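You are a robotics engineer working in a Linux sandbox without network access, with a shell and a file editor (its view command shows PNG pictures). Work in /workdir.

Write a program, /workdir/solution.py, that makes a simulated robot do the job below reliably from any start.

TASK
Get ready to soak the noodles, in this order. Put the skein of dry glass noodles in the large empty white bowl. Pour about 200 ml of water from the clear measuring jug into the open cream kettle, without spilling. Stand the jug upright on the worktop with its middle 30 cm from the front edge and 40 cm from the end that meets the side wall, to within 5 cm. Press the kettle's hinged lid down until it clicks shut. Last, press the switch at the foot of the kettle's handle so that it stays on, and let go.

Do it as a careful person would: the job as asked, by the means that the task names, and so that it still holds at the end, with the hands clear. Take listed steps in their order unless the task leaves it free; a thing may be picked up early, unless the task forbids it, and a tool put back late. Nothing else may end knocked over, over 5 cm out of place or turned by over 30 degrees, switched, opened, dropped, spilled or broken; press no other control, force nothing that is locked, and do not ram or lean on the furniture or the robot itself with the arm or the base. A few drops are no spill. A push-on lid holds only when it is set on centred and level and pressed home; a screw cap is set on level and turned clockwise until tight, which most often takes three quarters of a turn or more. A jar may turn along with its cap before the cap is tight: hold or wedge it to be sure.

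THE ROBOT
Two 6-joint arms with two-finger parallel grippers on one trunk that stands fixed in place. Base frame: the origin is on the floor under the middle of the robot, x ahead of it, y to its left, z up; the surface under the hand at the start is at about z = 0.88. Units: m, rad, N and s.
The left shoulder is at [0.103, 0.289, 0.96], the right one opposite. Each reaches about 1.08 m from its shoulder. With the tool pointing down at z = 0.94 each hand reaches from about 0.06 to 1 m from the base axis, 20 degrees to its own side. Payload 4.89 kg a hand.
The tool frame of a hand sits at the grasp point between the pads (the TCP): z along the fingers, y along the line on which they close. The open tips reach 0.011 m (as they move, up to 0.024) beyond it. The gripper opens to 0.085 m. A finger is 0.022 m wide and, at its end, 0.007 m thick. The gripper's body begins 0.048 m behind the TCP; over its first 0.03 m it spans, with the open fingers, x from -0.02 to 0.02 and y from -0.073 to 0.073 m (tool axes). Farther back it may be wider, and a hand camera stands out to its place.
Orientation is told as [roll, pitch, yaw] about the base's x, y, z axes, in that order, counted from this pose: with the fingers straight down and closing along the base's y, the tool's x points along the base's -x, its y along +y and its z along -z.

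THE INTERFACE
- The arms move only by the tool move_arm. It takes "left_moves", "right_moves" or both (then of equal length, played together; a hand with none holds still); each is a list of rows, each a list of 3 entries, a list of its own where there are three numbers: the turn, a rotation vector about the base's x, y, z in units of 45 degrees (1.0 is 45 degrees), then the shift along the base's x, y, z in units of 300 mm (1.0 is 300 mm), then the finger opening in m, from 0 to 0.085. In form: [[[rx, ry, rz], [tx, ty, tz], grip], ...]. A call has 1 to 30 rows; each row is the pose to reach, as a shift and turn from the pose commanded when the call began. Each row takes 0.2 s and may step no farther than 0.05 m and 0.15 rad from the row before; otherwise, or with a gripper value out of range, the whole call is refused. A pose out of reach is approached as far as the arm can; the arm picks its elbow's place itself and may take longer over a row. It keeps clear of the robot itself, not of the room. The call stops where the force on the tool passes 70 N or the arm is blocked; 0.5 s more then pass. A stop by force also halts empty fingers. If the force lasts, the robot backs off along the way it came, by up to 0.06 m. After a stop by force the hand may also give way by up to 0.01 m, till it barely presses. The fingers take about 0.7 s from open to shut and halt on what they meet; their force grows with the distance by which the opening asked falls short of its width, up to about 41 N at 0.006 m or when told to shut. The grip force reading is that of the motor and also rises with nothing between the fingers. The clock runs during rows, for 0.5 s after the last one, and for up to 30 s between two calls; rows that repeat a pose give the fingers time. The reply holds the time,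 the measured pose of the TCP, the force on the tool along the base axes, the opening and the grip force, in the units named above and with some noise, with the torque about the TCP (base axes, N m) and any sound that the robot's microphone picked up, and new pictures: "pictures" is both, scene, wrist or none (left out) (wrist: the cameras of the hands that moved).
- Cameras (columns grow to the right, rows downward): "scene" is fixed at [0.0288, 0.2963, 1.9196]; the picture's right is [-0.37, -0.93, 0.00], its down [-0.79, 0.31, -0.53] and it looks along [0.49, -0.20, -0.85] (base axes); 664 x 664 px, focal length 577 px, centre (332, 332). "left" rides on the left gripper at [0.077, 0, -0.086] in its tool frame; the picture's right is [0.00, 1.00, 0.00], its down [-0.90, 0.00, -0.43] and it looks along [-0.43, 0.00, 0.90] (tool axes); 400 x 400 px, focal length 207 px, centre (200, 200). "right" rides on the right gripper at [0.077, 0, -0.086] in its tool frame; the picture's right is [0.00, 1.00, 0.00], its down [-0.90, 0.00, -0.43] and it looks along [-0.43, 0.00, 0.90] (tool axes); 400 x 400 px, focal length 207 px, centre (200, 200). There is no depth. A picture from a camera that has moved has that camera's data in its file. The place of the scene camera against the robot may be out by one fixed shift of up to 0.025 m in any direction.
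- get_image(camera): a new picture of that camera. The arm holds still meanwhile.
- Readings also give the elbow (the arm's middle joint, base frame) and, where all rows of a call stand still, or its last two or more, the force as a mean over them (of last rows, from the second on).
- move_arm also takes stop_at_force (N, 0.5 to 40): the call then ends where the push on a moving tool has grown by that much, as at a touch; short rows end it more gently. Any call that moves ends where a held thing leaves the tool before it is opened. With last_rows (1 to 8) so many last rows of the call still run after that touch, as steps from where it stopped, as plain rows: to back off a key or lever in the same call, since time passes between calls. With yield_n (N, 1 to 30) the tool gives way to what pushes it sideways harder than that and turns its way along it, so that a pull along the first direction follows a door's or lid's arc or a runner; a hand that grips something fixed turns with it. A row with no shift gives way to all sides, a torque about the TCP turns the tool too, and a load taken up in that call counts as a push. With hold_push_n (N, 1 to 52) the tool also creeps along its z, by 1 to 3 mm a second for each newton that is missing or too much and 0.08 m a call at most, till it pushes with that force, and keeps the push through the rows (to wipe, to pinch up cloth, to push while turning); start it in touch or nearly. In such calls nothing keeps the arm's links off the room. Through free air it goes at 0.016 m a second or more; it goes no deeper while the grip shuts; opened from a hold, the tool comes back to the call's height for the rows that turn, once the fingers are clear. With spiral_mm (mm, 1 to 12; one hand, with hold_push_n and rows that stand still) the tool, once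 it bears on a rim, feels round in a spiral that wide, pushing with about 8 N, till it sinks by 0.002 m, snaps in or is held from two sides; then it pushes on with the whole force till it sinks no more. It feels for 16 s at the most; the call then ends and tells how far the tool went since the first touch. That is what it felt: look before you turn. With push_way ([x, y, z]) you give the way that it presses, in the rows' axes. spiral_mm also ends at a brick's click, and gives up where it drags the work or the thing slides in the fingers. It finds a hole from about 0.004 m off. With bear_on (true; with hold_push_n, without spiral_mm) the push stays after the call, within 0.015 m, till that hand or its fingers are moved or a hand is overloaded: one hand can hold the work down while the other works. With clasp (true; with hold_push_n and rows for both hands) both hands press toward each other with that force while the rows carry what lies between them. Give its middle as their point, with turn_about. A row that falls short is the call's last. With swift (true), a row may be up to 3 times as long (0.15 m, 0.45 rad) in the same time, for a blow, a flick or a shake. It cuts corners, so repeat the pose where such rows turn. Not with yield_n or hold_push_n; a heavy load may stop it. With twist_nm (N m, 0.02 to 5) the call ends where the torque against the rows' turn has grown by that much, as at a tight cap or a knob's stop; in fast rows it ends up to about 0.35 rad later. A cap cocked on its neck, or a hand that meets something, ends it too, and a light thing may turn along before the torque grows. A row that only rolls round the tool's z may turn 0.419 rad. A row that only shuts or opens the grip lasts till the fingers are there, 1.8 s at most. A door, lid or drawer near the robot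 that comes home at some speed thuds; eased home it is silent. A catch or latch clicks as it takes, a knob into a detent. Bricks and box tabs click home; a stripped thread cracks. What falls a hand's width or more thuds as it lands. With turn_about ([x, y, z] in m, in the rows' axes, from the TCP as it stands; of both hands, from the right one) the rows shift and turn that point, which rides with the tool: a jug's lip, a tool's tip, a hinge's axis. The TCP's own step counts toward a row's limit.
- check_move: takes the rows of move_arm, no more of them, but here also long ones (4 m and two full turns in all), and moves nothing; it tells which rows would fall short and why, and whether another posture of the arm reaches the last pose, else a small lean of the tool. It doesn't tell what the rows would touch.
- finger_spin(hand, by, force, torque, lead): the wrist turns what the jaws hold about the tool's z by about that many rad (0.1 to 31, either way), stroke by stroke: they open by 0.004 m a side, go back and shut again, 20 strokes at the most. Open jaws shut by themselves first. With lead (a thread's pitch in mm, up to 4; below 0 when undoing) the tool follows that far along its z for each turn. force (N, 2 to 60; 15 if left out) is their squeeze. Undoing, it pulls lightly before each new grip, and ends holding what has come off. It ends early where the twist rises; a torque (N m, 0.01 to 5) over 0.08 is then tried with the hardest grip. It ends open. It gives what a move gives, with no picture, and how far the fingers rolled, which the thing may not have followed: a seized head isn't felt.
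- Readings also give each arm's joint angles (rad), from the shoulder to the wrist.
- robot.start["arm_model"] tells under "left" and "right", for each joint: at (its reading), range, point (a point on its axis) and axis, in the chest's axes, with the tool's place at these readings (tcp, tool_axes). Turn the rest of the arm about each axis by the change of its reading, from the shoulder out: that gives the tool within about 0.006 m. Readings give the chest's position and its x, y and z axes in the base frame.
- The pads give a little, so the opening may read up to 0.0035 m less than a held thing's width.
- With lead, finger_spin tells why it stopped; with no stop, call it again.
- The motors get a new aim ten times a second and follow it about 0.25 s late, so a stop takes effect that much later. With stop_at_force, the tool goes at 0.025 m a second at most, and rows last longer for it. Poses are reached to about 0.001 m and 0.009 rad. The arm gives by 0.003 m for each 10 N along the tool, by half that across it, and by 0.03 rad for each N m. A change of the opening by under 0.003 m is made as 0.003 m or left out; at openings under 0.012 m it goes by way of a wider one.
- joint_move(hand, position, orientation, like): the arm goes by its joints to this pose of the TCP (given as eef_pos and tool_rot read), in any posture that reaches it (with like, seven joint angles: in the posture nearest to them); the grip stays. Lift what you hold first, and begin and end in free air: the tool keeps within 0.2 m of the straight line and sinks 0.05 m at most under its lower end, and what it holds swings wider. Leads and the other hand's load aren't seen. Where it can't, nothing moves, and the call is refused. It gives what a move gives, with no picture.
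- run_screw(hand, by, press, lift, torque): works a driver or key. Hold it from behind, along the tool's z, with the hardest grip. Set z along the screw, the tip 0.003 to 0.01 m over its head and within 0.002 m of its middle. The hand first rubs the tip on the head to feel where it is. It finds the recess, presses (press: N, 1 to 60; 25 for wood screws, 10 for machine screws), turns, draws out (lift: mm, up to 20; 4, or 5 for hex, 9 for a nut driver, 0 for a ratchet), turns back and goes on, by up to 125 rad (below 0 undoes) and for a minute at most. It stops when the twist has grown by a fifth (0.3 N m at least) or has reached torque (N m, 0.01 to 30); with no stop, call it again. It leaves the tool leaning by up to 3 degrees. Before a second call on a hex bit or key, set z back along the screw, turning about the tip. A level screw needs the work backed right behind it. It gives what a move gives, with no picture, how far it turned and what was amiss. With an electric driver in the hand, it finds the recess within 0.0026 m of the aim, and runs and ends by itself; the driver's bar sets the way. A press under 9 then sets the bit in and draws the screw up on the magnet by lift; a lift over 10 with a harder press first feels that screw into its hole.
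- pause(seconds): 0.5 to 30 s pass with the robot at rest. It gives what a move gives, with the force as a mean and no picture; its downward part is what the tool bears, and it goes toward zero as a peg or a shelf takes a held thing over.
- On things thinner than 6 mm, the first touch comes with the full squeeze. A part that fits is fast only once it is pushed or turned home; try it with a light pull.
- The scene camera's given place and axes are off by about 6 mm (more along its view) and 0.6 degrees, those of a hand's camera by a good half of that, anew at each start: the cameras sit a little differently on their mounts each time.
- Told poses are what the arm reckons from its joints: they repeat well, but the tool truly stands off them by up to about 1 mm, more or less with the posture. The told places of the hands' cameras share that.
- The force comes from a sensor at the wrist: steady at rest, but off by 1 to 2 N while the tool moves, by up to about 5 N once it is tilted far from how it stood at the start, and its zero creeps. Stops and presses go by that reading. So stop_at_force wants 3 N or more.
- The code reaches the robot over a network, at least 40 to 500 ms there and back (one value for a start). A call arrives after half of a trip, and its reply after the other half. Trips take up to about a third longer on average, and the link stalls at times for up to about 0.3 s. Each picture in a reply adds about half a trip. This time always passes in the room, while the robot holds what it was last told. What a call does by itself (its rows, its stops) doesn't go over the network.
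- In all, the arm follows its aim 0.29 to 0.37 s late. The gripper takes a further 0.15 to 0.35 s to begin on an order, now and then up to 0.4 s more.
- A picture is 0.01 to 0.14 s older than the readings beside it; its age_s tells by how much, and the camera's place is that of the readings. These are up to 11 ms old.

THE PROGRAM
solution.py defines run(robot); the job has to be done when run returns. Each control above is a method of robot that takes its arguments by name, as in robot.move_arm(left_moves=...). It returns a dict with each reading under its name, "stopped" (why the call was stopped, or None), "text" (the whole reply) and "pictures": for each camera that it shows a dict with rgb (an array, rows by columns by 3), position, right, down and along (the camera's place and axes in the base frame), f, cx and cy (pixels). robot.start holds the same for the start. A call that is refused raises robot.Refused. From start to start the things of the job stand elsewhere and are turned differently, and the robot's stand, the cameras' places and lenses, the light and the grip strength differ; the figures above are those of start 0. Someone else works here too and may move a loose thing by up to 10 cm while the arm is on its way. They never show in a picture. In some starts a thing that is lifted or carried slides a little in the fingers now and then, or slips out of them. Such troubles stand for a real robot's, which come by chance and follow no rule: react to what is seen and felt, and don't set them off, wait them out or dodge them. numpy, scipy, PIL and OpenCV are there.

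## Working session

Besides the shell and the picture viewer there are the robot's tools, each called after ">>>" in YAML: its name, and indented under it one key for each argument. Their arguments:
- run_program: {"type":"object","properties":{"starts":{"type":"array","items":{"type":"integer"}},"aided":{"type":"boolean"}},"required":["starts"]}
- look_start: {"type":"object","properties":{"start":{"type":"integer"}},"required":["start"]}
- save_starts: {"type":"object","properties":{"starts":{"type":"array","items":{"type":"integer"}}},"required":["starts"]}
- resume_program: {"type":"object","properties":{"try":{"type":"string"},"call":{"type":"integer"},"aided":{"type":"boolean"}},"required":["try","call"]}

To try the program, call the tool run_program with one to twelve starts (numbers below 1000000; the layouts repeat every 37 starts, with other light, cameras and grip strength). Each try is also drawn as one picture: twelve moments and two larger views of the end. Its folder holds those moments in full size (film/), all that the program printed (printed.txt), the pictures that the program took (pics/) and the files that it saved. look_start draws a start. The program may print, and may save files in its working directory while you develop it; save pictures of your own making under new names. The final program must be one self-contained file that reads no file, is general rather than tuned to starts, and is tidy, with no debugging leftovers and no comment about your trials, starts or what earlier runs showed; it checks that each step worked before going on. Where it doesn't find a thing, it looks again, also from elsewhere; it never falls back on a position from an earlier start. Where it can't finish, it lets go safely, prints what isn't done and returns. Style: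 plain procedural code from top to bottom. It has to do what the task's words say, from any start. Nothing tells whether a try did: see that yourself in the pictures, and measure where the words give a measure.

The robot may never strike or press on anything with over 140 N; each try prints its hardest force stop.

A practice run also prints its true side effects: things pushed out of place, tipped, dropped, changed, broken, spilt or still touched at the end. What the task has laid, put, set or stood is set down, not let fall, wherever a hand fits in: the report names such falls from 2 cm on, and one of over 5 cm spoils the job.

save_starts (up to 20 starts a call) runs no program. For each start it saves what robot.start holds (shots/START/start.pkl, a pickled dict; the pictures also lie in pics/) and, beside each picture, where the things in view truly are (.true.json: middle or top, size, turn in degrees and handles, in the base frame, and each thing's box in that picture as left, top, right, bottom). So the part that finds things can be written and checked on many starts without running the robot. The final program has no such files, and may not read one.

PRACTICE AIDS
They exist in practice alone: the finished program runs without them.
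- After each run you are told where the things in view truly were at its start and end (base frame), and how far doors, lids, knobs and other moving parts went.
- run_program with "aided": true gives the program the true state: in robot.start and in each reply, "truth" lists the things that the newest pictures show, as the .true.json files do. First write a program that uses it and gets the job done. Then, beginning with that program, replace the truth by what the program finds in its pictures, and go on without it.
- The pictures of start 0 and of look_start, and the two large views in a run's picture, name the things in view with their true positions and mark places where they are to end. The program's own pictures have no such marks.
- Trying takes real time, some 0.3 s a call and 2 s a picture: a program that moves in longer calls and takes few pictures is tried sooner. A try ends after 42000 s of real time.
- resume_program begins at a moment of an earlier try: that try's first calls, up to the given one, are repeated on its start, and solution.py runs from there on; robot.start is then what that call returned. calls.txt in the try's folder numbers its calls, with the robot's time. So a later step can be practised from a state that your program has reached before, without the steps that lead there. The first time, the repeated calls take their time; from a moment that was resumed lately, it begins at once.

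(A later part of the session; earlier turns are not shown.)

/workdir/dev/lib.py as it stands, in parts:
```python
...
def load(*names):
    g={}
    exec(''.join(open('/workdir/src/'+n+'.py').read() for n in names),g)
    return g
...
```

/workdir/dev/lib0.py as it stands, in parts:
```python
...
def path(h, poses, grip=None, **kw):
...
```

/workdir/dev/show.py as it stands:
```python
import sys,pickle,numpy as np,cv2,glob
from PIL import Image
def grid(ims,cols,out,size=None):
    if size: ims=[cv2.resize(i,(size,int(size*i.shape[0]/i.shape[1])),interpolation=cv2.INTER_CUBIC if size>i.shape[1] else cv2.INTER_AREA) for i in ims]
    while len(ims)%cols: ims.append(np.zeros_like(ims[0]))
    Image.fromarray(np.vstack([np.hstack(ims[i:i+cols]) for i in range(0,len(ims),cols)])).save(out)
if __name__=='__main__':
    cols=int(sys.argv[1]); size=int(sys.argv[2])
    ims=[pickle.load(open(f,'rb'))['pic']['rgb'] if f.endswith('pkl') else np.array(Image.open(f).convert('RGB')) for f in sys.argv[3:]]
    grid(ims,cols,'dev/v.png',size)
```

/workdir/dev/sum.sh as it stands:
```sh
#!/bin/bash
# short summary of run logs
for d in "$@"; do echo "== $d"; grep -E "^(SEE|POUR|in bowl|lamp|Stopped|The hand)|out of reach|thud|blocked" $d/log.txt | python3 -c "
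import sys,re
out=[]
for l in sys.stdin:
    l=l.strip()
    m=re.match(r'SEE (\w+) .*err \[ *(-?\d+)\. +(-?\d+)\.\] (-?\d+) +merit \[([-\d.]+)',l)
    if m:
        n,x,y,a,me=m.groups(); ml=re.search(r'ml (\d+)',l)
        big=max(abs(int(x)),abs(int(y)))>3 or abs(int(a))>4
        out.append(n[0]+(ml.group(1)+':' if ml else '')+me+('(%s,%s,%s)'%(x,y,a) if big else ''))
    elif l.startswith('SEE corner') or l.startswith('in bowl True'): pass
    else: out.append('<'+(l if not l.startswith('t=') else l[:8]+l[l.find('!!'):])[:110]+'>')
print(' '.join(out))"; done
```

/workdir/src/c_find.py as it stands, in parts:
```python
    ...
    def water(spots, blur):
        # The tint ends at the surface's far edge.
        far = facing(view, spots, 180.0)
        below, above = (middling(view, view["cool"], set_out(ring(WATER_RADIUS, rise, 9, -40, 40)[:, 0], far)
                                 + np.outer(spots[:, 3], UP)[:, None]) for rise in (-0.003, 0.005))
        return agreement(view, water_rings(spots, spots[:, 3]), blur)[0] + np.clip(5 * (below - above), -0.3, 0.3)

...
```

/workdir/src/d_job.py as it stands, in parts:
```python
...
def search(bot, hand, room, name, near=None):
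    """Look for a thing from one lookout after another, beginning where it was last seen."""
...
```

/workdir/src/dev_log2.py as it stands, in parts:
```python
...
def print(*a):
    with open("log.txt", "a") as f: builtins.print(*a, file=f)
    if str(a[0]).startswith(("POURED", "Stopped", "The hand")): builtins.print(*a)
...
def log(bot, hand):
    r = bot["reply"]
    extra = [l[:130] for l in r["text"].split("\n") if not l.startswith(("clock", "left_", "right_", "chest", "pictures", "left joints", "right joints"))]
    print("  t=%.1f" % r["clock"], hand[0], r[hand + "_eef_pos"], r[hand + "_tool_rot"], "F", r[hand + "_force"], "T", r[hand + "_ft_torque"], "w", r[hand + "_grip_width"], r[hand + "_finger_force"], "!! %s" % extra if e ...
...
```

>>> run_program:
  starts: [83,100,81,86,95,102,79,108]
  aided: true

```text
start 83: the program ran to its end; ended at 279 s after 102 calls; force stops 0; side effects: none; picture: runs/015_start83/film.png
truly, at the start (base frame, m): skein of dry glass noodles middle [0.403, 0.218, 0.895], turned -16.0 degrees; soaking bowl middle [0.473, -0.333, 0.922], turned -83.0 degrees; measuring jug middle [0.486, 0.036, 0.952], turned -90.0 degrees; kettle middle [0.925, 0.317, 0.994], turned -70.0 degrees; worktop left of the sink top [0.45, -0.1, 0.88], turned -90.0 degrees; kettle lid middle [0.933, 0.297, 1.152], turned to 82.0 degrees (shut 0.0, open 82.0); kettle switch middle [0.842, 0.262, 0.918], turned to 0.0 degrees (shut 0.0, open 14.0)
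truly, at the end (base frame, m): skein of dry glass noodles middle [0.473, -0.334, 0.926], turned -5.0 degrees; soaking bowl middle [0.473, -0.333, 0.922], turned -83.0 degrees; measuring jug middle [0.546, 0.211, 0.952], turned 109.0 degrees; kettle middle [0.925, 0.317, 0.994], turned -70.0 degrees; worktop left of the sink top [0.45, -0.1, 0.88], turned -90.0 degrees; kettle lid middle [0.916, 0.344, 1.095], turned to -0.0 degrees (shut 0.0, open 82.0); kettle switch middle [0.843, 0.262, 0.909], turned to 14.0 degrees (shut 0.0, open 14.0)
truly, parts that move: kettle lid turns from 0 (shut) to 82 (open) degrees: 82 at the start, -0 to 82 on the way, -0 at the end; kettle switch turns from 0 (shut) to 14 (open) degrees: 0 at the start, 0 to 14 on the way, 14 at the end; induction plate heat dial turns from 210 (shut) to 0 (open) degrees: 210 at the start, 210 to 210 on the way, 210 at the end; kitchen scale tare button slides from 0 (shut) to 2 (open) mm: -0 at the start, -0 to -0 on the way, -0 at the end
POURED 195 of 263

start 100: the program ran to its end; ended at 269 s after 107 calls; force stops 0; side effects: none; picture: runs/015_start100/film.png
truly, at the start (base frame, m): skein of dry glass noodles middle [0.35, 0.284, 0.895], turned 74.0 degrees; soaking bowl middle [0.528, -0.286, 0.922], turned 154.0 degrees; measuring jug middle [0.521, 0.152, 0.952], turned -127.0 degrees; kettle middle [0.975, 0.317, 0.994], turned -70.0 degrees; worktop left of the sink top [0.5, -0.1, 0.88], turned -90.0 degrees; kettle lid middle [0.983, 0.297, 1.152], turned to 82.0 degrees (shut 0.0, open 82.0); kettle switch middle [0.892, 0.262, 0.918], turned to 0.0 degrees (shut 0.0, open 14.0)
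truly, at the end (base frame, m): skein of dry glass noodles middle [0.529, -0.286, 0.926], turned -1.0 degrees; soaking bowl middle [0.528, -0.286, 0.922], turned 154.0 degrees; measuring jug middle [0.598, 0.207, 0.952], turned 106.0 degrees; kettle middle [0.975, 0.317, 0.994], turned -70.0 degrees; worktop left of the sink top [0.5, -0.1, 0.88], turned -90.0 degrees; kettle lid middle [0.966, 0.344, 1.095], turned to -0.0 degrees (shut 0.0, open 82.0); kettle switch middle [0.893, 0.262, 0.909], turned to 14.0 degrees (shut 0.0, open 14.0)
truly, parts that move: kettle lid turns from 0 (shut) to 82 (open) degrees: 82 at the start, -0 to 82 on the way, -0 at the end; kettle switch turns from 0 (shut) to 14 (open) degrees: 0 at the start, 0 to 14 on the way, 14 at the end; induction plate heat dial turns from 210 (shut) to 0 (open) degrees: 210 at the start, 210 to 210 on the way, 210 at the end; kitchen scale tare button slides from 0 (shut) to 2 (open) mm: -0 at the start, -0 to -0 on the way, -0 at the end
POURED 192 of 295

start 81: the program ran to its end; ended at 271 s after 99 calls; force stops 0; side effects: none; picture: runs/015_start81/film.png
truly, at the start (base frame, m): skein of dry glass noodles middle [0.414, 0.282, 0.895], turned -11.0 degrees; soaking bowl middle [0.438, -0.302, 0.922], turned -106.0 degrees; measuring jug middle [0.431, 0.088, 0.952], turned 109.0 degrees; kettle middle [0.975, 0.317, 0.994], turned -70.0 degrees; worktop left of the sink top [0.5, -0.1, 0.88], turned -90.0 degrees; kettle lid middle [0.983, 0.297, 1.152], turned to 82.0 degrees (shut 0.0, open 82.0); kettle switch middle [0.892, 0.262, 0.918], turned to 0.0 degrees (shut 0.0, open 14.0)
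truly, at the end (base frame, m): skein of dry glass noodles middle [0.438, -0.302, 0.926], turned 4.0 degrees; soaking bowl middle [0.438, -0.302, 0.922], turned -106.0 degrees; measuring jug middle [0.597, 0.21, 0.952], turned 107.0 degrees; kettle middle [0.975, 0.317, 0.994], turned -70.0 degrees; worktop left of the sink top [0.5, -0.1, 0.88], turned -90.0 degrees; kettle lid middle [0.966, 0.344, 1.095], turned to -0.0 degrees (shut 0.0, open 82.0); kettle switch middle [0.893, 0.263, 0.909], turned to 14.0 degrees (shut 0.0, open 14.0)
truly, parts that move: kettle lid turns from 0 (shut) to 82 (open) degrees: 82 at the start, -0 to 82 on the way, -0 at the end; kettle switch turns from 0 (shut) to 14 (open) degrees: 0 at the start, 0 to 14 on the way, 14 at the end; induction plate heat dial turns from 210 (shut) to 0 (open) degrees: 210 at the start, 210 to 210 on the way, 210 at the end; kitchen scale tare button slides from 0 (shut) to 2 (open) mm: -0 at the start, -0 to -0 on the way, -0 at the end
POURED 198 of 286

start 86: the program ran to its end; ended at 252 s after 101 calls; force stops 0; side effects: none; picture: runs/015_start86/film.png
truly, at the start (base frame, m): skein of dry glass noodles middle [0.341, 0.114, 0.895], turned 80.0 degrees; soaking bowl middle [0.411, -0.154, 0.922], turned 145.0 degrees; measuring jug middle [0.412, 0.313, 0.952], turned -72.0 degrees; kettle middle [0.975, 0.317, 0.994], turned -70.0 degrees; worktop left of the sink top [0.5, -0.1, 0.88], turned -90.0 degrees; kettle lid middle [0.983, 0.297, 1.152], turned to 82.0 degrees (shut 0.0, open 82.0); kettle switch middle [0.892, 0.262, 0.918], turned to 0.0 degrees (shut 0.0, open 14.0)
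truly, at the end (base frame, m): skein of dry glass noodles middle [0.411, -0.153, 0.926], turned 20.0 degrees; soaking bowl middle [0.411, -0.154, 0.922], turned 145.0 degrees; measuring jug middle [0.597, 0.207, 0.952], turned 109.0 degrees; kettle middle [0.975, 0.317, 0.994], turned -70.0 degrees; worktop left of the sink top [0.5, -0.1, 0.88], turned -90.0 degrees; kettle lid middle [0.966, 0.344, 1.095], turned to -0.0 degrees (shut 0.0, open 82.0); kettle switch middle [0.893, 0.263, 0.909], turned to 14.0 degrees (shut 0.0, open 14.0)
truly, parts that move: kettle lid turns from 0 (shut) to 82 (open) degrees: 82 at the start, -0 to 82 on the way, -0 at the end; kettle switch turns from 0 (shut) to 14 (open) degrees: 0 at the start, 0 to 14 on the way, 14 at the end; kitchen scale tare button slides from 0 (shut) to 2 (open) mm: -0 at the start, -0 to -0 on the way, -0 at the end; induction plate heat dial turns from 210 (shut) to 0 (open) degrees: 210 at the start, 210 to 210 on the way, 210 at the end
POURED 193 of 269

start 95: the program ran to its end; ended at 259 s after 99 calls; force stops 0; side effects: none; picture: runs/015_start95/film.png
truly, at the start (base frame, m): skein of dry glass noodles middle [0.435, 0.358, 0.895], turned -101.0 degrees; soaking bowl middle [0.441, -0.143, 0.922], turned -89.0 degrees; measuring jug middle [0.592, 0.263, 0.952], turned 0.0 degrees; kettle middle [0.925, 0.367, 0.994], turned -70.0 degrees; worktop left of the sink top [0.45, -0.05, 0.88], turned -90.0 degrees; kettle lid middle [0.933, 0.347, 1.152], turned to 82.0 degrees (shut 0.0, open 82.0); kettle switch middle [0.842, 0.312, 0.918], turned to 0.0 degrees (shut 0.0, open 14.0)
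truly, at the end (base frame, m): skein of dry glass noodles middle [0.44, -0.143, 0.926], turned 139.0 degrees; soaking bowl middle [0.441, -0.143, 0.922], turned -89.0 degrees; measuring jug middle [0.548, 0.261, 0.952], turned 108.0 degrees; kettle middle [0.925, 0.367, 0.994], turned -70.0 degrees; kettle lid middle [0.916, 0.394, 1.095], turned to -0.0 degrees (shut 0.0, open 82.0); kettle switch middle [0.843, 0.312, 0.909], turned to 14.0 degrees (shut 0.0, open 14.0)
truly, parts that move: kettle lid turns from 0 (shut) to 82 (open) degrees: 82 at the start, -0 to 82 on the way, -0 at the end; kettle switch turns from 0 (shut) to 14 (open) degrees: 0 at the start, 0 to 14 on the way, 14 at the end; induction plate heat dial turns from 210 (shut) to 0 (open) degrees: 210 at the start, 210 to 210 on the way, 210 at the end; kitchen scale tare button slides from 0 (shut) to 2 (open) mm: -0 at the start, -0 to -0 on the way, -0 at the end
POURED 199 of 299

start 102: the program ran to its end; ended at 268 s after 102 calls; force stops 0; side effects: none; picture: runs/015_start102/film.png
truly, at the start (base frame, m): skein of dry glass noodles middle [0.434, 0.272, 0.895], turned 105.0 degrees; soaking bowl middle [0.441, -0.194, 0.922], turned -110.0 degrees; measuring jug middle [0.614, 0.071, 0.952], turned -78.0 degrees; kettle middle [1.025, 0.317, 0.994], turned -70.0 degrees; worktop left of the sink top [0.55, -0.1, 0.88], turned -90.0 degrees; kettle lid middle [1.033, 0.297, 1.152], turned to 82.0 degrees (shut 0.0, open 82.0); kettle switch middle [0.942, 0.262, 0.918], turned to 0.0 degrees (shut 0.0, open 14.0)
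truly, at the end (base frame, m): skein of dry glass noodles middle [0.441, -0.196, 0.926], turned 136.0 degrees; soaking bowl middle [0.441, -0.194, 0.922], turned -110.0 degrees; measuring jug middle [0.647, 0.208, 0.952], turned 107.0 degrees; kettle middle [1.025, 0.317, 0.994], turned -70.0 degrees; worktop left of the sink top [0.55, -0.1, 0.88], turned -90.0 degrees; kettle lid middle [1.016, 0.344, 1.095], turned to -0.0 degrees (shut 0.0, open 82.0); kettle switch middle [0.943, 0.262, 0.909], turned to 14.0 degrees (shut 0.0, open 14.0)
truly, parts that move: kettle lid turns from 0 (shut) to 82 (open) degrees: 82 at the start, -0 to 82 on the way, -0 at the end; kettle switch turns from 0 (shut) to 14 (open) degrees: 0 at the start, 0 to 14 on the way, 14 at the end; induction plate heat dial turns from 210 (shut) to 0 (open) degrees: 210 at the start, 210 to 210 on the way, 210 at the end; second top drawer slides from 0 (shut) to 475 (open) mm: 0 at the start, 0 to 0 on the way, 0 at the end; kitchen scale tare button slides from 0 (shut) to 2 (open) mm: -0 at the start, -0 to -0 on the way, -0 at the end; second second drawer slides from 0 (shut) to 475 (open) mm: 0 at the start, 0 to 0 on the way, 0 at the end
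POURED 192 of 279

start 79: the program ran to its end; ended at 268 s after 98 calls; force stops 0; side effects: none; picture: runs/015_start79/film.png
truly, at the start (base frame, m): skein of dry glass noodles middle [0.449, 0.306, 0.895], turned -118.0 degrees; soaking bowl middle [0.493, -0.276, 0.922], turned 119.0 degrees; measuring jug middle [0.618, 0.018, 0.952], turned 111.0 degrees; kettle middle [1.025, 0.317, 0.994], turned -70.0 degrees; worktop left of the sink top [0.55, -0.1, 0.88], turned -90.0 degrees; kettle lid middle [1.033, 0.297, 1.152], turned to 82.0 degrees (shut 0.0, open 82.0); kettle switch middle [0.942, 0.262, 0.918], turned to 0.0 degrees (shut 0.0, open 14.0)
truly, at the end (base frame, m): skein of dry glass noodles middle [0.493, -0.276, 0.926], turned 122.0 degrees; soaking bowl middle [0.493, -0.276, 0.922], turned 119.0 degrees; measuring jug middle [0.646, 0.208, 0.952], turned 109.0 degrees; kettle middle [1.025, 0.317, 0.994], turned -70.0 degrees; worktop left of the sink top [0.55, -0.1, 0.88], turned -90.0 degrees; kettle lid middle [1.016, 0.344, 1.095], turned to -0.0 degrees (shut 0.0, open 82.0); kettle switch middle [0.943, 0.262, 0.909], turned to 14.0 degrees (shut 0.0, open 14.0)
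truly, parts that move: kettle lid turns from 0 (shut) to 82 (open) degrees: 82 at the start, -0 to 82 on the way, -0 at the end; kettle switch turns from 0 (shut) to 14 (open) degrees: 0 at the start, 0 to 14 on the way, 14 at the end; induction plate heat dial turns from 210 (shut) to 0 (open) degrees: 210 at the start, 210 to 210 on the way, 210 at the end; kitchen scale tare button slides from 0 (shut) to 2 (open) mm: -0 at the start, -0 to -0 on the way, -0 at the end; second second drawer slides from 0 (shut) to 475 (open) mm: 0 at the start, 0 to 0 on the way, 0 at the end
POURED 205 of 301

start 108: the program ran to its end; ended at 248 s after 100 calls; force stops 0; side effects: none; picture: runs/015_start108/film.png
truly, at the start (base frame, m): skein of dry glass noodles middle [0.417, 0.119, 0.895], turned -172.0 degrees; soaking bowl middle [0.385, -0.134, 0.922], turned 94.0 degrees; measuring jug middle [0.491, 0.306, 0.952], turned -107.0 degrees; kettle middle [0.925, 0.317, 0.994], turned -70.0 degrees; worktop left of the sink top [0.45, -0.1, 0.88], turned -90.0 degrees; kettle lid middle [0.933, 0.297, 1.152], turned to 82.0 degrees (shut 0.0, open 82.0); kettle switch middle [0.842, 0.262, 0.918], turned to 0.0 degrees (shut 0.0, open 14.0)
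truly, at the end (base frame, m): skein of dry glass noodles middle [0.381, -0.13, 0.925], turned 127.0 degrees; soaking bowl middle [0.385, -0.134, 0.922], turned 94.0 degrees; measuring jug middle [0.55, 0.204, 0.952], turned 109.0 degrees; kettle middle [0.925, 0.317, 0.994], turned -70.0 degrees; worktop left of the sink top [0.45, -0.1, 0.88], turned -90.0 degrees; kettle lid middle [0.916, 0.344, 1.095], turned to -0.0 degrees (shut 0.0, open 82.0); kettle switch middle [0.843, 0.263, 0.909], turned to 14.0 degrees (shut 0.0, open 14.0)
truly, parts that move: kettle lid turns from 0 (shut) to 82 (open) degrees: 82 at the start, -0 to 82 on the way, -0 at the end; kettle switch turns from 0 (shut) to 14 (open) degrees: 0 at the start, 0 to 14 on the way, 14 at the end; induction plate heat dial turns from 210 (shut) to 0 (open) degrees: 210 at the start, 210 to 210 on the way, 210 at the end; second top drawer slides from 0 (shut) to 475 (open) mm: 0 at the start, 0 to 0 on the way, 0 at the end; kitchen scale tare button slides from 0 (shut) to 2 (open) mm: -0 at the start, -0 to -0 on the way, -0 at the end; second second drawer slides from 0 (shut) to 475 (open) mm: 0 at the start, 0 to 0 on the way, 0 at the end
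POURED 196 of 287
```

```bash
cd /workdir; dev/sum.sh runs/015_*
```

```text
== runs/015_start100
b1.86 j0.72(1,0,64) <SEE skein NONE  merit [1.01, 0.93, 0.52, 0.45]> <SEE skein NONE  merit [1.07, 0.94, 0.86, 0.7]> s1.72 k1.33(8,3,-0) j1.86 j1.85 s1.75 s1.75 b1.82 b1.6 k1.7 j1.86 j0.93 j1.82 l295:1.77(4,1,-1) l287:1.46 <POUR water 295 keep 95 first 60.2 last 71.7 extra 0.0> k1.65(4,1,-0) j1.84 l102:1.88 <POURED 192 of 295> k1.58 k1.62 <lamp True 0.7312741 click>
== runs/015_start102
b1.77 j0.69(4,0,137) s1.57 k1.1 j1.58 j1.54 s1.34 s1.35 b1.6 b1.35 k1.63 j1.53 j1.49 j1.67 l279:1.59 l278:1.42 <POUR water 279 keep 79 first 61.0 last 72.9 extra 0.0> k1.76 j1.71 l87:1.63 <POURED 192 of 279> k1.64 k1.6 <lamp True 0.8792443 click>
== runs/015_start108
b2.45 j1.01(-1,-4,-0) s1.51 k1.9(2,-4,-1) j1.58 s1.37(-3,-2,-5) s1.26(7,-0,2) b1.83 b1.56 k1.56 j1.66 j0.96 j1.59 l287:1.88 l283:1.54 <POUR water 287 keep 87 first 60.6 last 72.2 extra 0.0> k1.57 j1.85 l91:2.03 <POURED 196 of 287> k1.65 k1.68 <lamp True 0.91698503 click>
== runs/015_start79
b1.97 j1.02(-4,0,1) s1.79 k1.25(-6,-0,-1) j1.5 s1.78 s1.38 b1.95 b1.63 k1.79 j1.52 j1.39 j1.58 l301:1.78 l302:1.59 <POUR water 301 keep 101 first 59.9 last 71.2 extra 0.0> k1.95 j1.74 l96:1.99 <POURED 205 of 301> k1.81 k1.72 <lamp True 0.832304 click>
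== runs/015_start81
b1.97 j1.51 s1.64 k1.82(-0,7,0) j1.68 s1.81 s1.73 b2.15 b1.65 k1.72 j1.66 j1.37 j1.74 l286:1.89 l285:1.58 <POUR water 286 keep 86 first 60.6 last 72.3 extra 0.0> k1.83 j2.0 l89:2.02 <POURED 198 of 286> k1.78 k1.75 <lamp True 0.77548313 click>
== runs/015_start83
b1.65 j1.17 s1.76 k1.34 j1.54 s1.61 s1.71 b2.03 b1.75 k1.62 j1.55 j1.24 j1.47 l263:1.48 l259:1.34 <POUR water 263 keep 63 first 61.7 last 74.1 extra 0.0> k1.75 j1.58 l68:1.65 <POURED 195 of 263> k1.63 k1.57 <lamp True 0.76064587 click>
== runs/015_start86
b2.74 j1.85 s1.39 k1.49 j1.52 s1.64 s1.51 b1.67 b1.3 k1.68 j1.52 j1.63 j1.59 l269:1.84 l266:1.45 <POUR water 269 keep 69 first 61.4 last 73.6 extra 0.0> k1.74 j1.76 l77:1.85 <POURED 193 of 269> k1.64 k1.63 <lamp True 0.8137317 click>
== runs/015_start95
b1.97 j1.03 s1.55 k1.74 j1.51 s1.88 s1.58 b2.26 b1.63 k1.73 j1.54 j1.32 j1.61 l299:2.19 l300:1.76 <POUR water 299 keep 99 first 60.0 last 71.3 extra 0.0> k1.77 j1.86 l100:2.16 <POURED 199 of 299> k1.64 k1.73 <lamp True 0.8913021 click>
```

View /workdir/runs/015_start100/film.png

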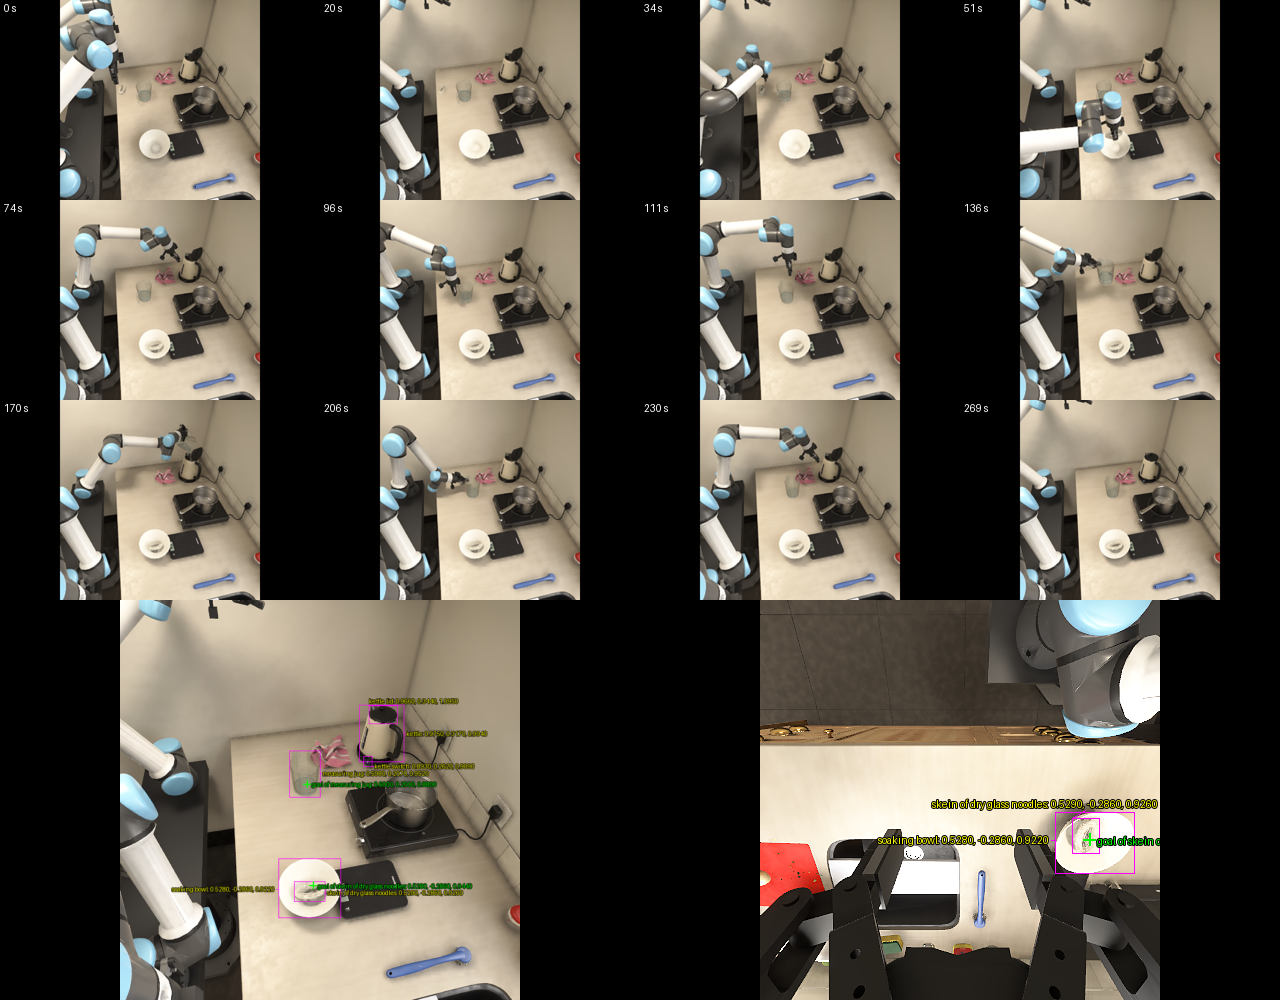

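```bash
cd /workdir; sed -n '/POUR water/,/POURED/p' runs/015_start100/log.txt | cut -c1-190; grep -B8 "POUR water" runs/015_start100/log.txt | cut -c1-190
```

```text
POUR water 295 keep 95 first 60.2 last 71.7 extra 0.0
  t=140.1 l [0.6765, 0.2492, 1.1799] [0.012, -1.044, -0.007] F [0.4, 3.8, -5.2] T [0.08, -0.09, -0.44] w 0.0101 22.5 
 pic v18_pour {'skein o': ([0.529, -0.286, 0.926], -1.0, 1), 'soaking': ([0.528, -0.286, 0.922], 154.0, 0), 'measuri': ([0.686, 0.169, 1.158], 89.0, 3)}
SEE kettle [0.968 0.348] yaw -70 err [4. 1.] -0  merit [1.65, 0.77]
  t=144.3 l [0.6851, 0.3788, 1.2016] [-0.002, -1.051, 0.293] F [1.0, 3.6, -5.9] T [0.15, -0.01, -0.34] w 0.0101 22.5 
  t=151.2 l [0.7106, 0.462, 1.2434] [1.145, -0.616, -0.614] F [1.0, 4.6, -7.2] T [0.15, -0.21, -0.3] w 0.0101 23.2 
  t=157.6 l [0.9107, 0.5031, 1.2435] [1.143, -0.616, -0.613] F [0.7, 4.7, -7.1] T [0.12, -0.21, -0.33] w 0.0101 23.0 
 pic v19_pour {'skein o': ([0.529, -0.286, 0.926], -1.0, 1), 'soaking': ([0.528, -0.286, 0.922], 154.0, 0), 'measuri': ([0.931, 0.469, 1.169], 105.0, 50)}
  t=164.7 l [0.9171, 0.4781, 1.2556] [1.313, -0.426, -0.7] F [0.8, 4.9, -7.1] T [0.16, -0.23, -0.31] w 0.0101 23.0 
  t=170.2 l [0.9243, 0.4561, 1.2661] [1.402, -0.274, -0.728] F [1.1, 5.7, -5.9] T [0.17, -0.28, -0.34] w 0.0101 23.3 
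  t=177.7 l [0.9176, 0.482, 1.2538] [1.291, -0.449, -0.687] F [1.2, 4.7, -5.4] T [0.15, -0.26, -0.25] w 0.0101 22.4 
  t=180.7 l [0.9096, 0.502, 1.2437] [1.156, -0.614, -0.618] F [0.9, 3.9, -5.2] T [0.13, -0.24, -0.24] w 0.0101 22.3 
  t=186.0 l [0.7105, 0.4626, 1.2433] [1.15, -0.618, -0.616] F [1.8, 5.3, -5.6] T [0.1, -0.22, -0.3] w 0.0101 22.6 
  t=192.8 l [0.6851, 0.3797, 1.2016] [0.0, -1.047, 0.29] F [0.5, 5.1, -4.0] T [-0.12, -0.09, -0.53] w 0.0101 22.8 
  t=193.8 l [0.6849, 0.3792, 1.2012] [0.0, -1.047, 0.29] F [0.7, 5.2, -3.8] T [-0.13, -0.06, -0.54] w 0.0101 22.8 
  t=197.3 l [0.5638, 0.2816, 1.1803] [-0.063, -1.047, 0.37] F [1.6, 4.9, -4.4] T [-0.09, -0.06, -0.48] w 0.0101 23.0 
  t=200.9 l [0.5635, 0.2808, 1.0165] [-0.063, -1.047, 0.372] F [0.7, 4.3, -3.6] T [-0.08, -0.04, -0.43] w 0.0101 22.2 
 pic v20_stand_jug {'skein o': ([0.529, -0.286, 0.926], -1.0, 1), 'soaking': ([0.528, -0.286, 0.922], 154.0, 0), 'measuri': ([0.598, 0.207, 0.998], 107.0, 1)}
  t=205.7 l [0.5627, 0.2815, 0.9702] [-0.086, -1.054, 0.391] F [1.6, 4.1, -2.2] T [-0.15, -0.15, -0.4] w 0.0101 22.3 !! ["stopped in row 19 (left hand): the force on the tool changed by as m
  t=207.5 l [0.5627, 0.2815, 0.9703] [-0.077, -1.047, 0.382] F [1.2, 3.9, -1.5] T [-0.24, -0.13, -0.38] w 0.0225 0.0 
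  t=209.2 l [0.5624, 0.2848, 0.9677] [-0.077, -1.047, 0.382] F [1.2, 4.5, -1.4] T [-0.27, -0.11, -0.44] w 0.0304 0.0 
  t=211.3 l [0.5058, 0.2734, 0.9988] [-0.077, -1.047, 0.384] F [1.3, 4.3, -2.4] T [-0.22, -0.22, -0.43] w 0.0304 0.1 
  t=213.3 l [0.5053, 0.2728, 1.1802] [-0.075, -1.046, 0.382] F [1.0, 3.8, -1.9] T [-0.22, -0.19, -0.38] w 0.0304 0.0 
  t=216.4 l [0.6325, 0.1919, 1.1802] [-0.003, -0.002, 0.002] F [-0.4, 0.2, -0.2] T [-0.04, -0.06, 0.0] w 0.0853 0.0 
 pic v21_close_jug000 {'skein o': ([0.529, -0.286, 0.926], -1.0, 1), 'soaking': ([0.528, -0.286, 0.922], 154.0, 0), 'measuri': ([0.598, 0.207, 0.952], 106.0, 0)}
SEE jug [0.602 0.193] yaw 106 err [-0.  0.] -0  merit [1.84, 0.85, 0.26, 0.18]
  t=219.4 l [0.5007, 0.1854, 1.1203] [0.0, -0.871, 0.278] F [1.1, 3.4, -1.1] T [-0.28, -0.05, -0.29] w 0.0853 0.0 
  t=220.6 l [0.5008, 0.185, 1.0537] [0.001, -0.871, 0.278] F [0.8, 3.6, -0.7] T [-0.34, -0.03, -0.31] w 0.0853 0.0 
  t=224.3 l [0.5008, 0.1849, 0.9836] [0.002, -0.869, 0.278] F [0.8, 3.1, -0.6] T [-0.28, -0.01, -0.25] w 0.0853 0.0 
 pic v22_measure_water {'skein o': ([0.529, -0.286, 0.926], -1.0, 1), 'soaking': ([0.528, -0.286, 0.922], 154.0, 0), 'measuri': ([0.598, 0.207, 0.952], 106.0, 0)}
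SEE level [0.605 0.193] yaw 106 ml 102 err [3. 0.] -0  merit [1.88, 1.97, 1.78]
POURED 192 of 295
  t=121.2 l [0.448, 0.2208, 1.0154] [0.007, -1.047, 0.339] F [1.0, 3.4, -2.7] T [-0.14, -0.28, -0.3] w 0.0315 0.0 
  t=122.3 l [0.4676, 0.2198, 0.9955] [0.007, -1.047, 0.339] F [0.5, 4.4, -1.3] T [-0.28, -0.15, -0.45] w 0.0315 0.0 
 pic v17_take_jug {'skein o': ([0.529, -0.286, 0.926], -1.0, 1), 'soaking': ([0.528, -0.286, 0.922], 154.0, 0), 'measuri': ([0.541, 0.158, 0.952], 111.0, 0)}
SEE level [0.55  0.144] yaw 110 ml 287 err [ 3. -0.] -1  merit [1.46, 1.71, 1.22]
  t=125.5 l [0.5074, 0.235, 0.9709] [-0.009, -1.042, 0.359] F [-0.5, 3.8, -1.5] T [-0.22, -0.24, -0.35] w 0.0315 0.1 
  t=127.2 l [0.509, 0.2308, 0.9703] [-0.003, -1.054, 0.354] F [1.1, 4.6, -1.9] T [-0.26, -0.17, -0.43] w 0.0216 0.0 
  t=129.2 l [0.5088, 0.2307, 0.9709] [-0.033, -1.054, 0.381] F [1.1, 3.9, -0.2] T [-0.74, -0.37, -0.44] w 0.0105 22.8 
  t=135.7 l [0.5099, 0.2308, 1.1788] [0.028, -1.047, 0.319] F [0.7, 3.8, -6.4] T [0.15, -0.07, -0.37] w 0.0101 22.1 
POUR water 295 keep 95 first 60.2 last 71.7 extra 0.0
```

```bash
cd /workdir/dev && cat > t20.py <<'E'
# disturbances in recorded runs: moves of things, slide of held things
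from lib import *
import re
from scipy.spatial.transform import Rotation as Rot
for d in sorted(sum([glob.glob('../runs/%s*'%a) for a in sys.argv[1:]],[])):
    fs=sorted(glob.glob(d+'/v*.pkl')); out=[]; last={}
    for f in fs:
        r=pickle.load(open(f,'rb')); tag=os.path.basename(f)[:-4]; cam=r['camera']
        p=np.array(r['read'][cam+'_eef_pos']); A=Rot.from_euler('xyz',r['read'][cam+'_tool_rot']).as_matrix()@np.diag([-1,1,-1])
        for n,t in r['truth'].items():
            if n[:3] not in('ske','soa','mea') and n!='kettle': continue
            c=np.array(t['centre'])
            if n[:3]=='mea' and ('pour' in tag or 'stand' in tag): out.append('jug%s'%(1000*A.T@(c-p)).round().astype(int).tolist())
            elif n[:3]=='ske' and 'close_bowl' in tag: out.append('sk%s'%(1000*A.T@(c-p)).round().astype(int).tolist())
            elif n in last and np.linalg.norm(c-last[n])>.008 and (n[:3] in('soa','ket') or 'skein' in tag and 'in_bowl' not in tag or 'take_jug' in tag or 'measure' in tag): out.append('MOVED %s %s %s'%(n[:6],tag,(1000*(c-last[n])).round()))
            last[n]=c
    L=open(d+'/log.txt').read()
    m=re.search(r'POUR water.*?POURED (\d+)',L,re.S); dF=None
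    if m:
        rows=[(np.array(eval(a)),np.array(eval(b)),eval(c)[2]) for a,b,c in re.findall(r' l (\[.*?\]) (\[.*?\]) F (\[.*?\])',m.group(0))]
        ds=[b[2]-a[2] for i,a in enumerate(rows[:4]) for b in rows[7:14] if np.linalg.norm(a[0]-b[0])<.005]
        dF=(int(m.group(1)),round(np.mean(ds)/9.81*1000))
    print(d[8:],dF,' '.join(out))
E
python t20.py 012 014 015 | cut -c1-220
```

```text
Traceback (most recent call last):
  File "/workdir/dev/t20.py", line 17, in <module>
    L=open(d+'/log.txt').read()
      ~~~~^^^^^^^^^^^^^^
FileNotFoundError: [Errno 2] No such file or directory: '../runs/012_start0/log.txt'
```

```bash
cd /workdir/dev && python t20.py 014 015 | cut -c1-220
```

```text
014_start0 (204, 214) sk[0, 0, 10] sk[-1, 0, 10] jug[14, -80, 21] jug[14, -80, 21] jug[14, -81, 20]
014_start16 (198, 229) sk[4, -1, 9] sk[3, 0, 9] jug[14, -79, 19] jug[17, -80, 22] jug[16, -80, 21]
014_start26 None sk[-1, 0, 9] sk[-1, 0, 9] sk[-1, 0, 10] sk[0, 0, 10] sk[-1, 0, 10] sk[0, 0, 10] sk[0, 0, 10] sk[-1, 0, 10] sk[0, 0, 10] sk[0, 0, 10]
014_start29 (195, 303) sk[5, 0, 9] sk[5, 0, 10] jug[15, -79, 18] jug[16, -79, 18] jug[15, -80, 18]
014_start35 (201, 227) sk[-1, 0, 10] sk[-1, -1, 10] jug[14, -80, 20] jug[14, -80, 19] jug[13, -80, 19]
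014_start9 None sk[0, 0, 9] sk[0, 1, 10] sk[0, 1, 9] sk[0, 1, 9] sk[0, 1, 9] sk[1, 1, 9] sk[1, 0, 9] sk[0, 0, 10] sk[1, 0, 9] sk[0, 1, 9]
015_start100 (192, 191) sk[0, 0, 9] sk[1, 0, 9] jug[14, -80, 19] jug[13, -81, 19] jug[13, -80, 19]
015_start102 (192, 155) sk[-3, 1, 10] sk[-4, 0, 10] jug[13, -80, 20] jug[14, -80, 20] jug[13, -80, 20]
015_start108 (196, 217) sk[8, 0, 10] sk[8, 0, 10] jug[14, -79, 20] jug[13, -80, 21] jug[13, -81, 20]
015_start79 (205, 206) sk[-2, 1, 10] sk[-2, 0, 10] jug[13, -80, 20] jug[13, -80, 20] jug[13, -80, 20]
015_start81 (198, 171) sk[0, -1, 9] sk[1, 0, 10] jug[13, -80, 19] jug[13, -79, 18] jug[13, -79, 19]
015_start83 (195, 189) sk[1, 0, 9] sk[1, -1, 9] jug[12, -80, 20] jug[13, -80, 20] jug[17, -80, 21]
015_start86 (193, 196) sk[0, 0, 9] sk[1, 0, 10] jug[13, -81, 22] jug[13, -80, 21] jug[17, -80, 22]
015_start95 (199, 158) sk[2, 0, 10] sk[3, 0, 10] jug[14, -80, 21] jug[13, -81, 20] jug[13, -80, 20]
```

```bash
cd /workdir && ls runs | tr '\n' ' '; echo; for d in runs/*_start3; do echo $d; ls $d | grep -v pkl | tr '\n' ' '; echo; done
```

```text
002_start1 004_start4 005_start4 006_start4 007_start4 008_start4 009_start4 010_start3 010_start36 012_start0 012_start14 012_start35 012_start6 013_start0 014_start0 014_start16 014_start26 014_start29 014_start35 014_start9 015_start100 015_start102 015_start108 015_start79 015_start81 015_start83 015_start86 015_start95 
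runs/010_start3
calls.txt film film.png pics printed.txt solution.py v01_start.png v02_start.png v03_survey.png v04_survey.png v05_scene.png v06_skeinhigh.png v07_skeinlow.png v08_skeindown.png v09_skeinheld.png v10_bowlhigh.png v11_bowllow.png v12_inbowl.png v13_kettle.png v14_kettle.png v15_jugtop.png v16_jughandle.png v17_jugturned.png v18_levelbefore.png v19_levelbeforelow.png v20_jugside.png v21_juggripped.png v22_juglifted.png v23_carry.png v24_ready.png v25_readyscene.png v26_pourscene.png v27_poured.png v28_jugback.png v29_released.png v30_levelafter.png v31_levelafterlow.png v32_jugtop.png 
```

```bash
cd /workdir && python - <<'E'
import pickle,glob,numpy as np
from scipy.spatial.transform import Rotation as Rot
for d in('runs/010_start3','runs/010_start36'):
  for f in sorted(glob.glob(d+'/v2[0-9]*.pkl')):
    r=pickle.load(open(f,'rb')); tr=r['truth']
    if isinstance(tr,dict) and 'things' in tr: tr=tr['things']
    if isinstance(tr,list): tr={x['name']:x for x in tr}
    t=tr.get('measuring jug'); rd=r['read']
    if not t: continue
    p=np.array(rd['left_eef_pos']); A=Rot.from_euler('xyz',rd['left_tool_rot']).as_matrix()@np.diag([-1,1,-1])
    print(f[5:-4],(1000*A.T@(np.array(t['centre'])-p)).round(),t['yaw'],t.get('tilt'),rd['left_grip_width'],rd['left_finger_force'])
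print(t)
E
grep -iE "pour|ml" runs/010_start3/printed.txt | cut -c1-150 | head; python dev/show.py 3 400 runs/010_start3/v2[2348]*.png runs/015_start100/v1[89]*.png
```

```text
010_start3/v20_jugside [ 12. -83.  67.] 91.0 0 0.0315 0.0
010_start3/v21_juggripped [ 11. -80.  19.] 91.0 0 0.0099 32.6
010_start3/v22_juglifted [ 26. -80.  25.] 91.0 4 0.0099 32.9
010_start3/v23_carry [ 26. -79.  26.] 107.0 3 0.0099 32.5
010_start3/v24_ready [ 26. -80.  26.] 107.0 49 0.0099 32.8
010_start3/v25_readyscene [ 26. -80.  26.] 107.0 49 0.0099 32.8
010_start3/v26_pourscene [ 27. -81.  23.] 110.0 75 0.0095 33.1
010_start3/v27_poured [ 27. -80.  24.] 108.0 49 0.0095 32.9
010_start3/v28_jugback [ 28. -80.  25.] 92.0 7 0.0095 32.6
010_start3/v29_released [ 44. -68. 108.] 98.0 0 0.03 0.1
010_start36/v20_jugside [ 11. -84.  68.] 91.0 0 0.0324 0.0
010_start36/v21_juggripped [ 12. -81.  18.] 91.0 0 0.0099 25.4
010_start36/v22_juglifted [ 13. -81.  20.] 91.0 4 0.0099 26.2
010_start36/v23_carry [ 14. -82.  20.] 107.0 3 0.0099 25.8
010_start36/v24_ready [ 11. -81.  19.] 107.0 51 0.0099 26.0
010_start36/v25_readyscene [ 11. -81.  19.] 107.0 51 0.0099 26.0
010_start36/v26_pourscene [ 12. -78.  18.] 110.0 79 0.0099 25.8
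010_start36/v27_poured [ 11. -81.  19.] 107.0 51 0.0099 25.4
010_start36/v28_jugback [ 13. -81.  21.] 90.0 3 0.0099 26.0
010_start36/v29_released [ 13. -98. 122.] 91.0 0 0.0304 0.0
{'name': 'measuring jug', 'centre': [0.602, 0.206, 0.952], 'size': [0.173, 0.12, 0.145], 'yaw': 91.0, 'tilt': 0, 'foot_top_z': [0.88, 1.025], 'handles': [[0.601, 0.286, 0.96]]}
 pic v26_pourscene {'skein o': ([0.461, -0.206, 0.926], -55.0, 0), 'soaking': ([0.461, -0.206, 0.922], -86.0, 0), 'measuri': ([0.975, 0.463, 1.18], 11
 pic v27_poured {'skein o': ([0.461, -0.206, 0.926], -55.0, 0), 'soaking': ([0.461, -0.206, 0.922], -86.0, 0), 'measuri': ([0.972, 0.476, 1.159], 108.
RESULT water 292 last 72.8 poured tilted 197 upright 230 rest 63
```

View /workdir/dev/v.png

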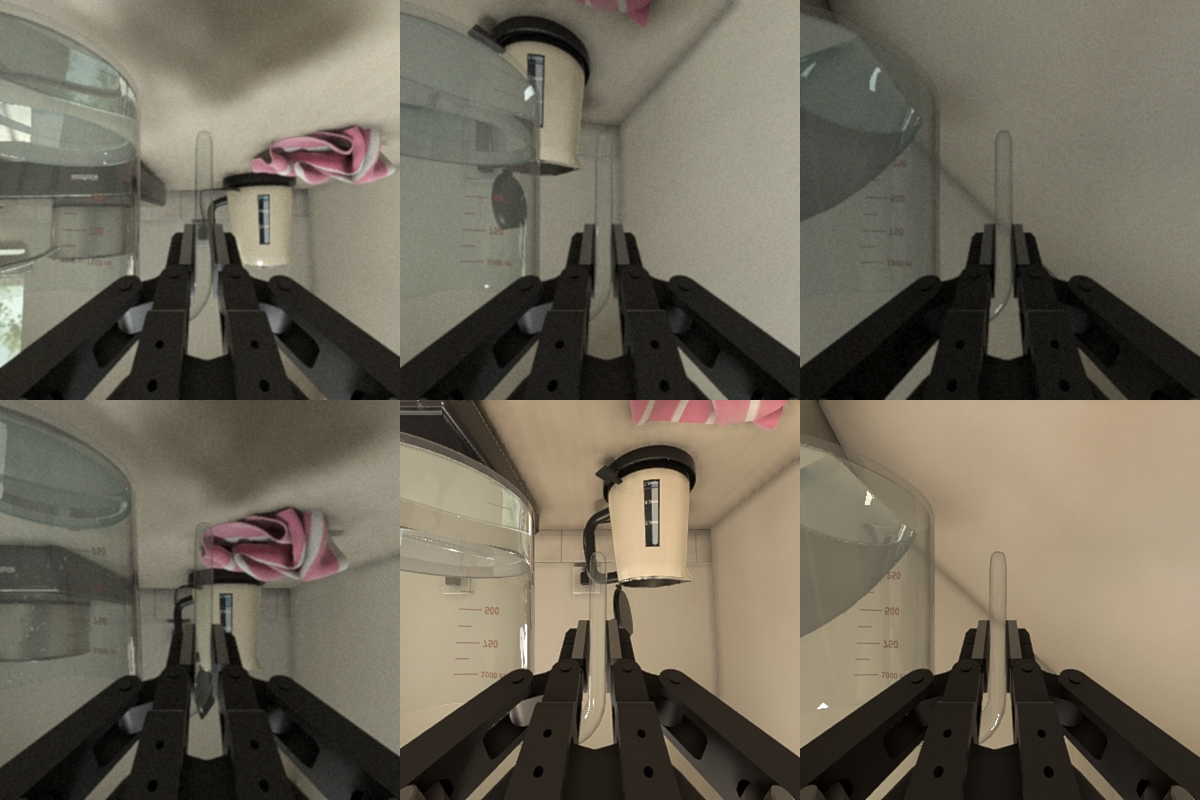

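```bash
cd /workdir && python dev/show.py 4 300 runs/015_start100/v0[1234]*.png
```

```text
(no output)
```

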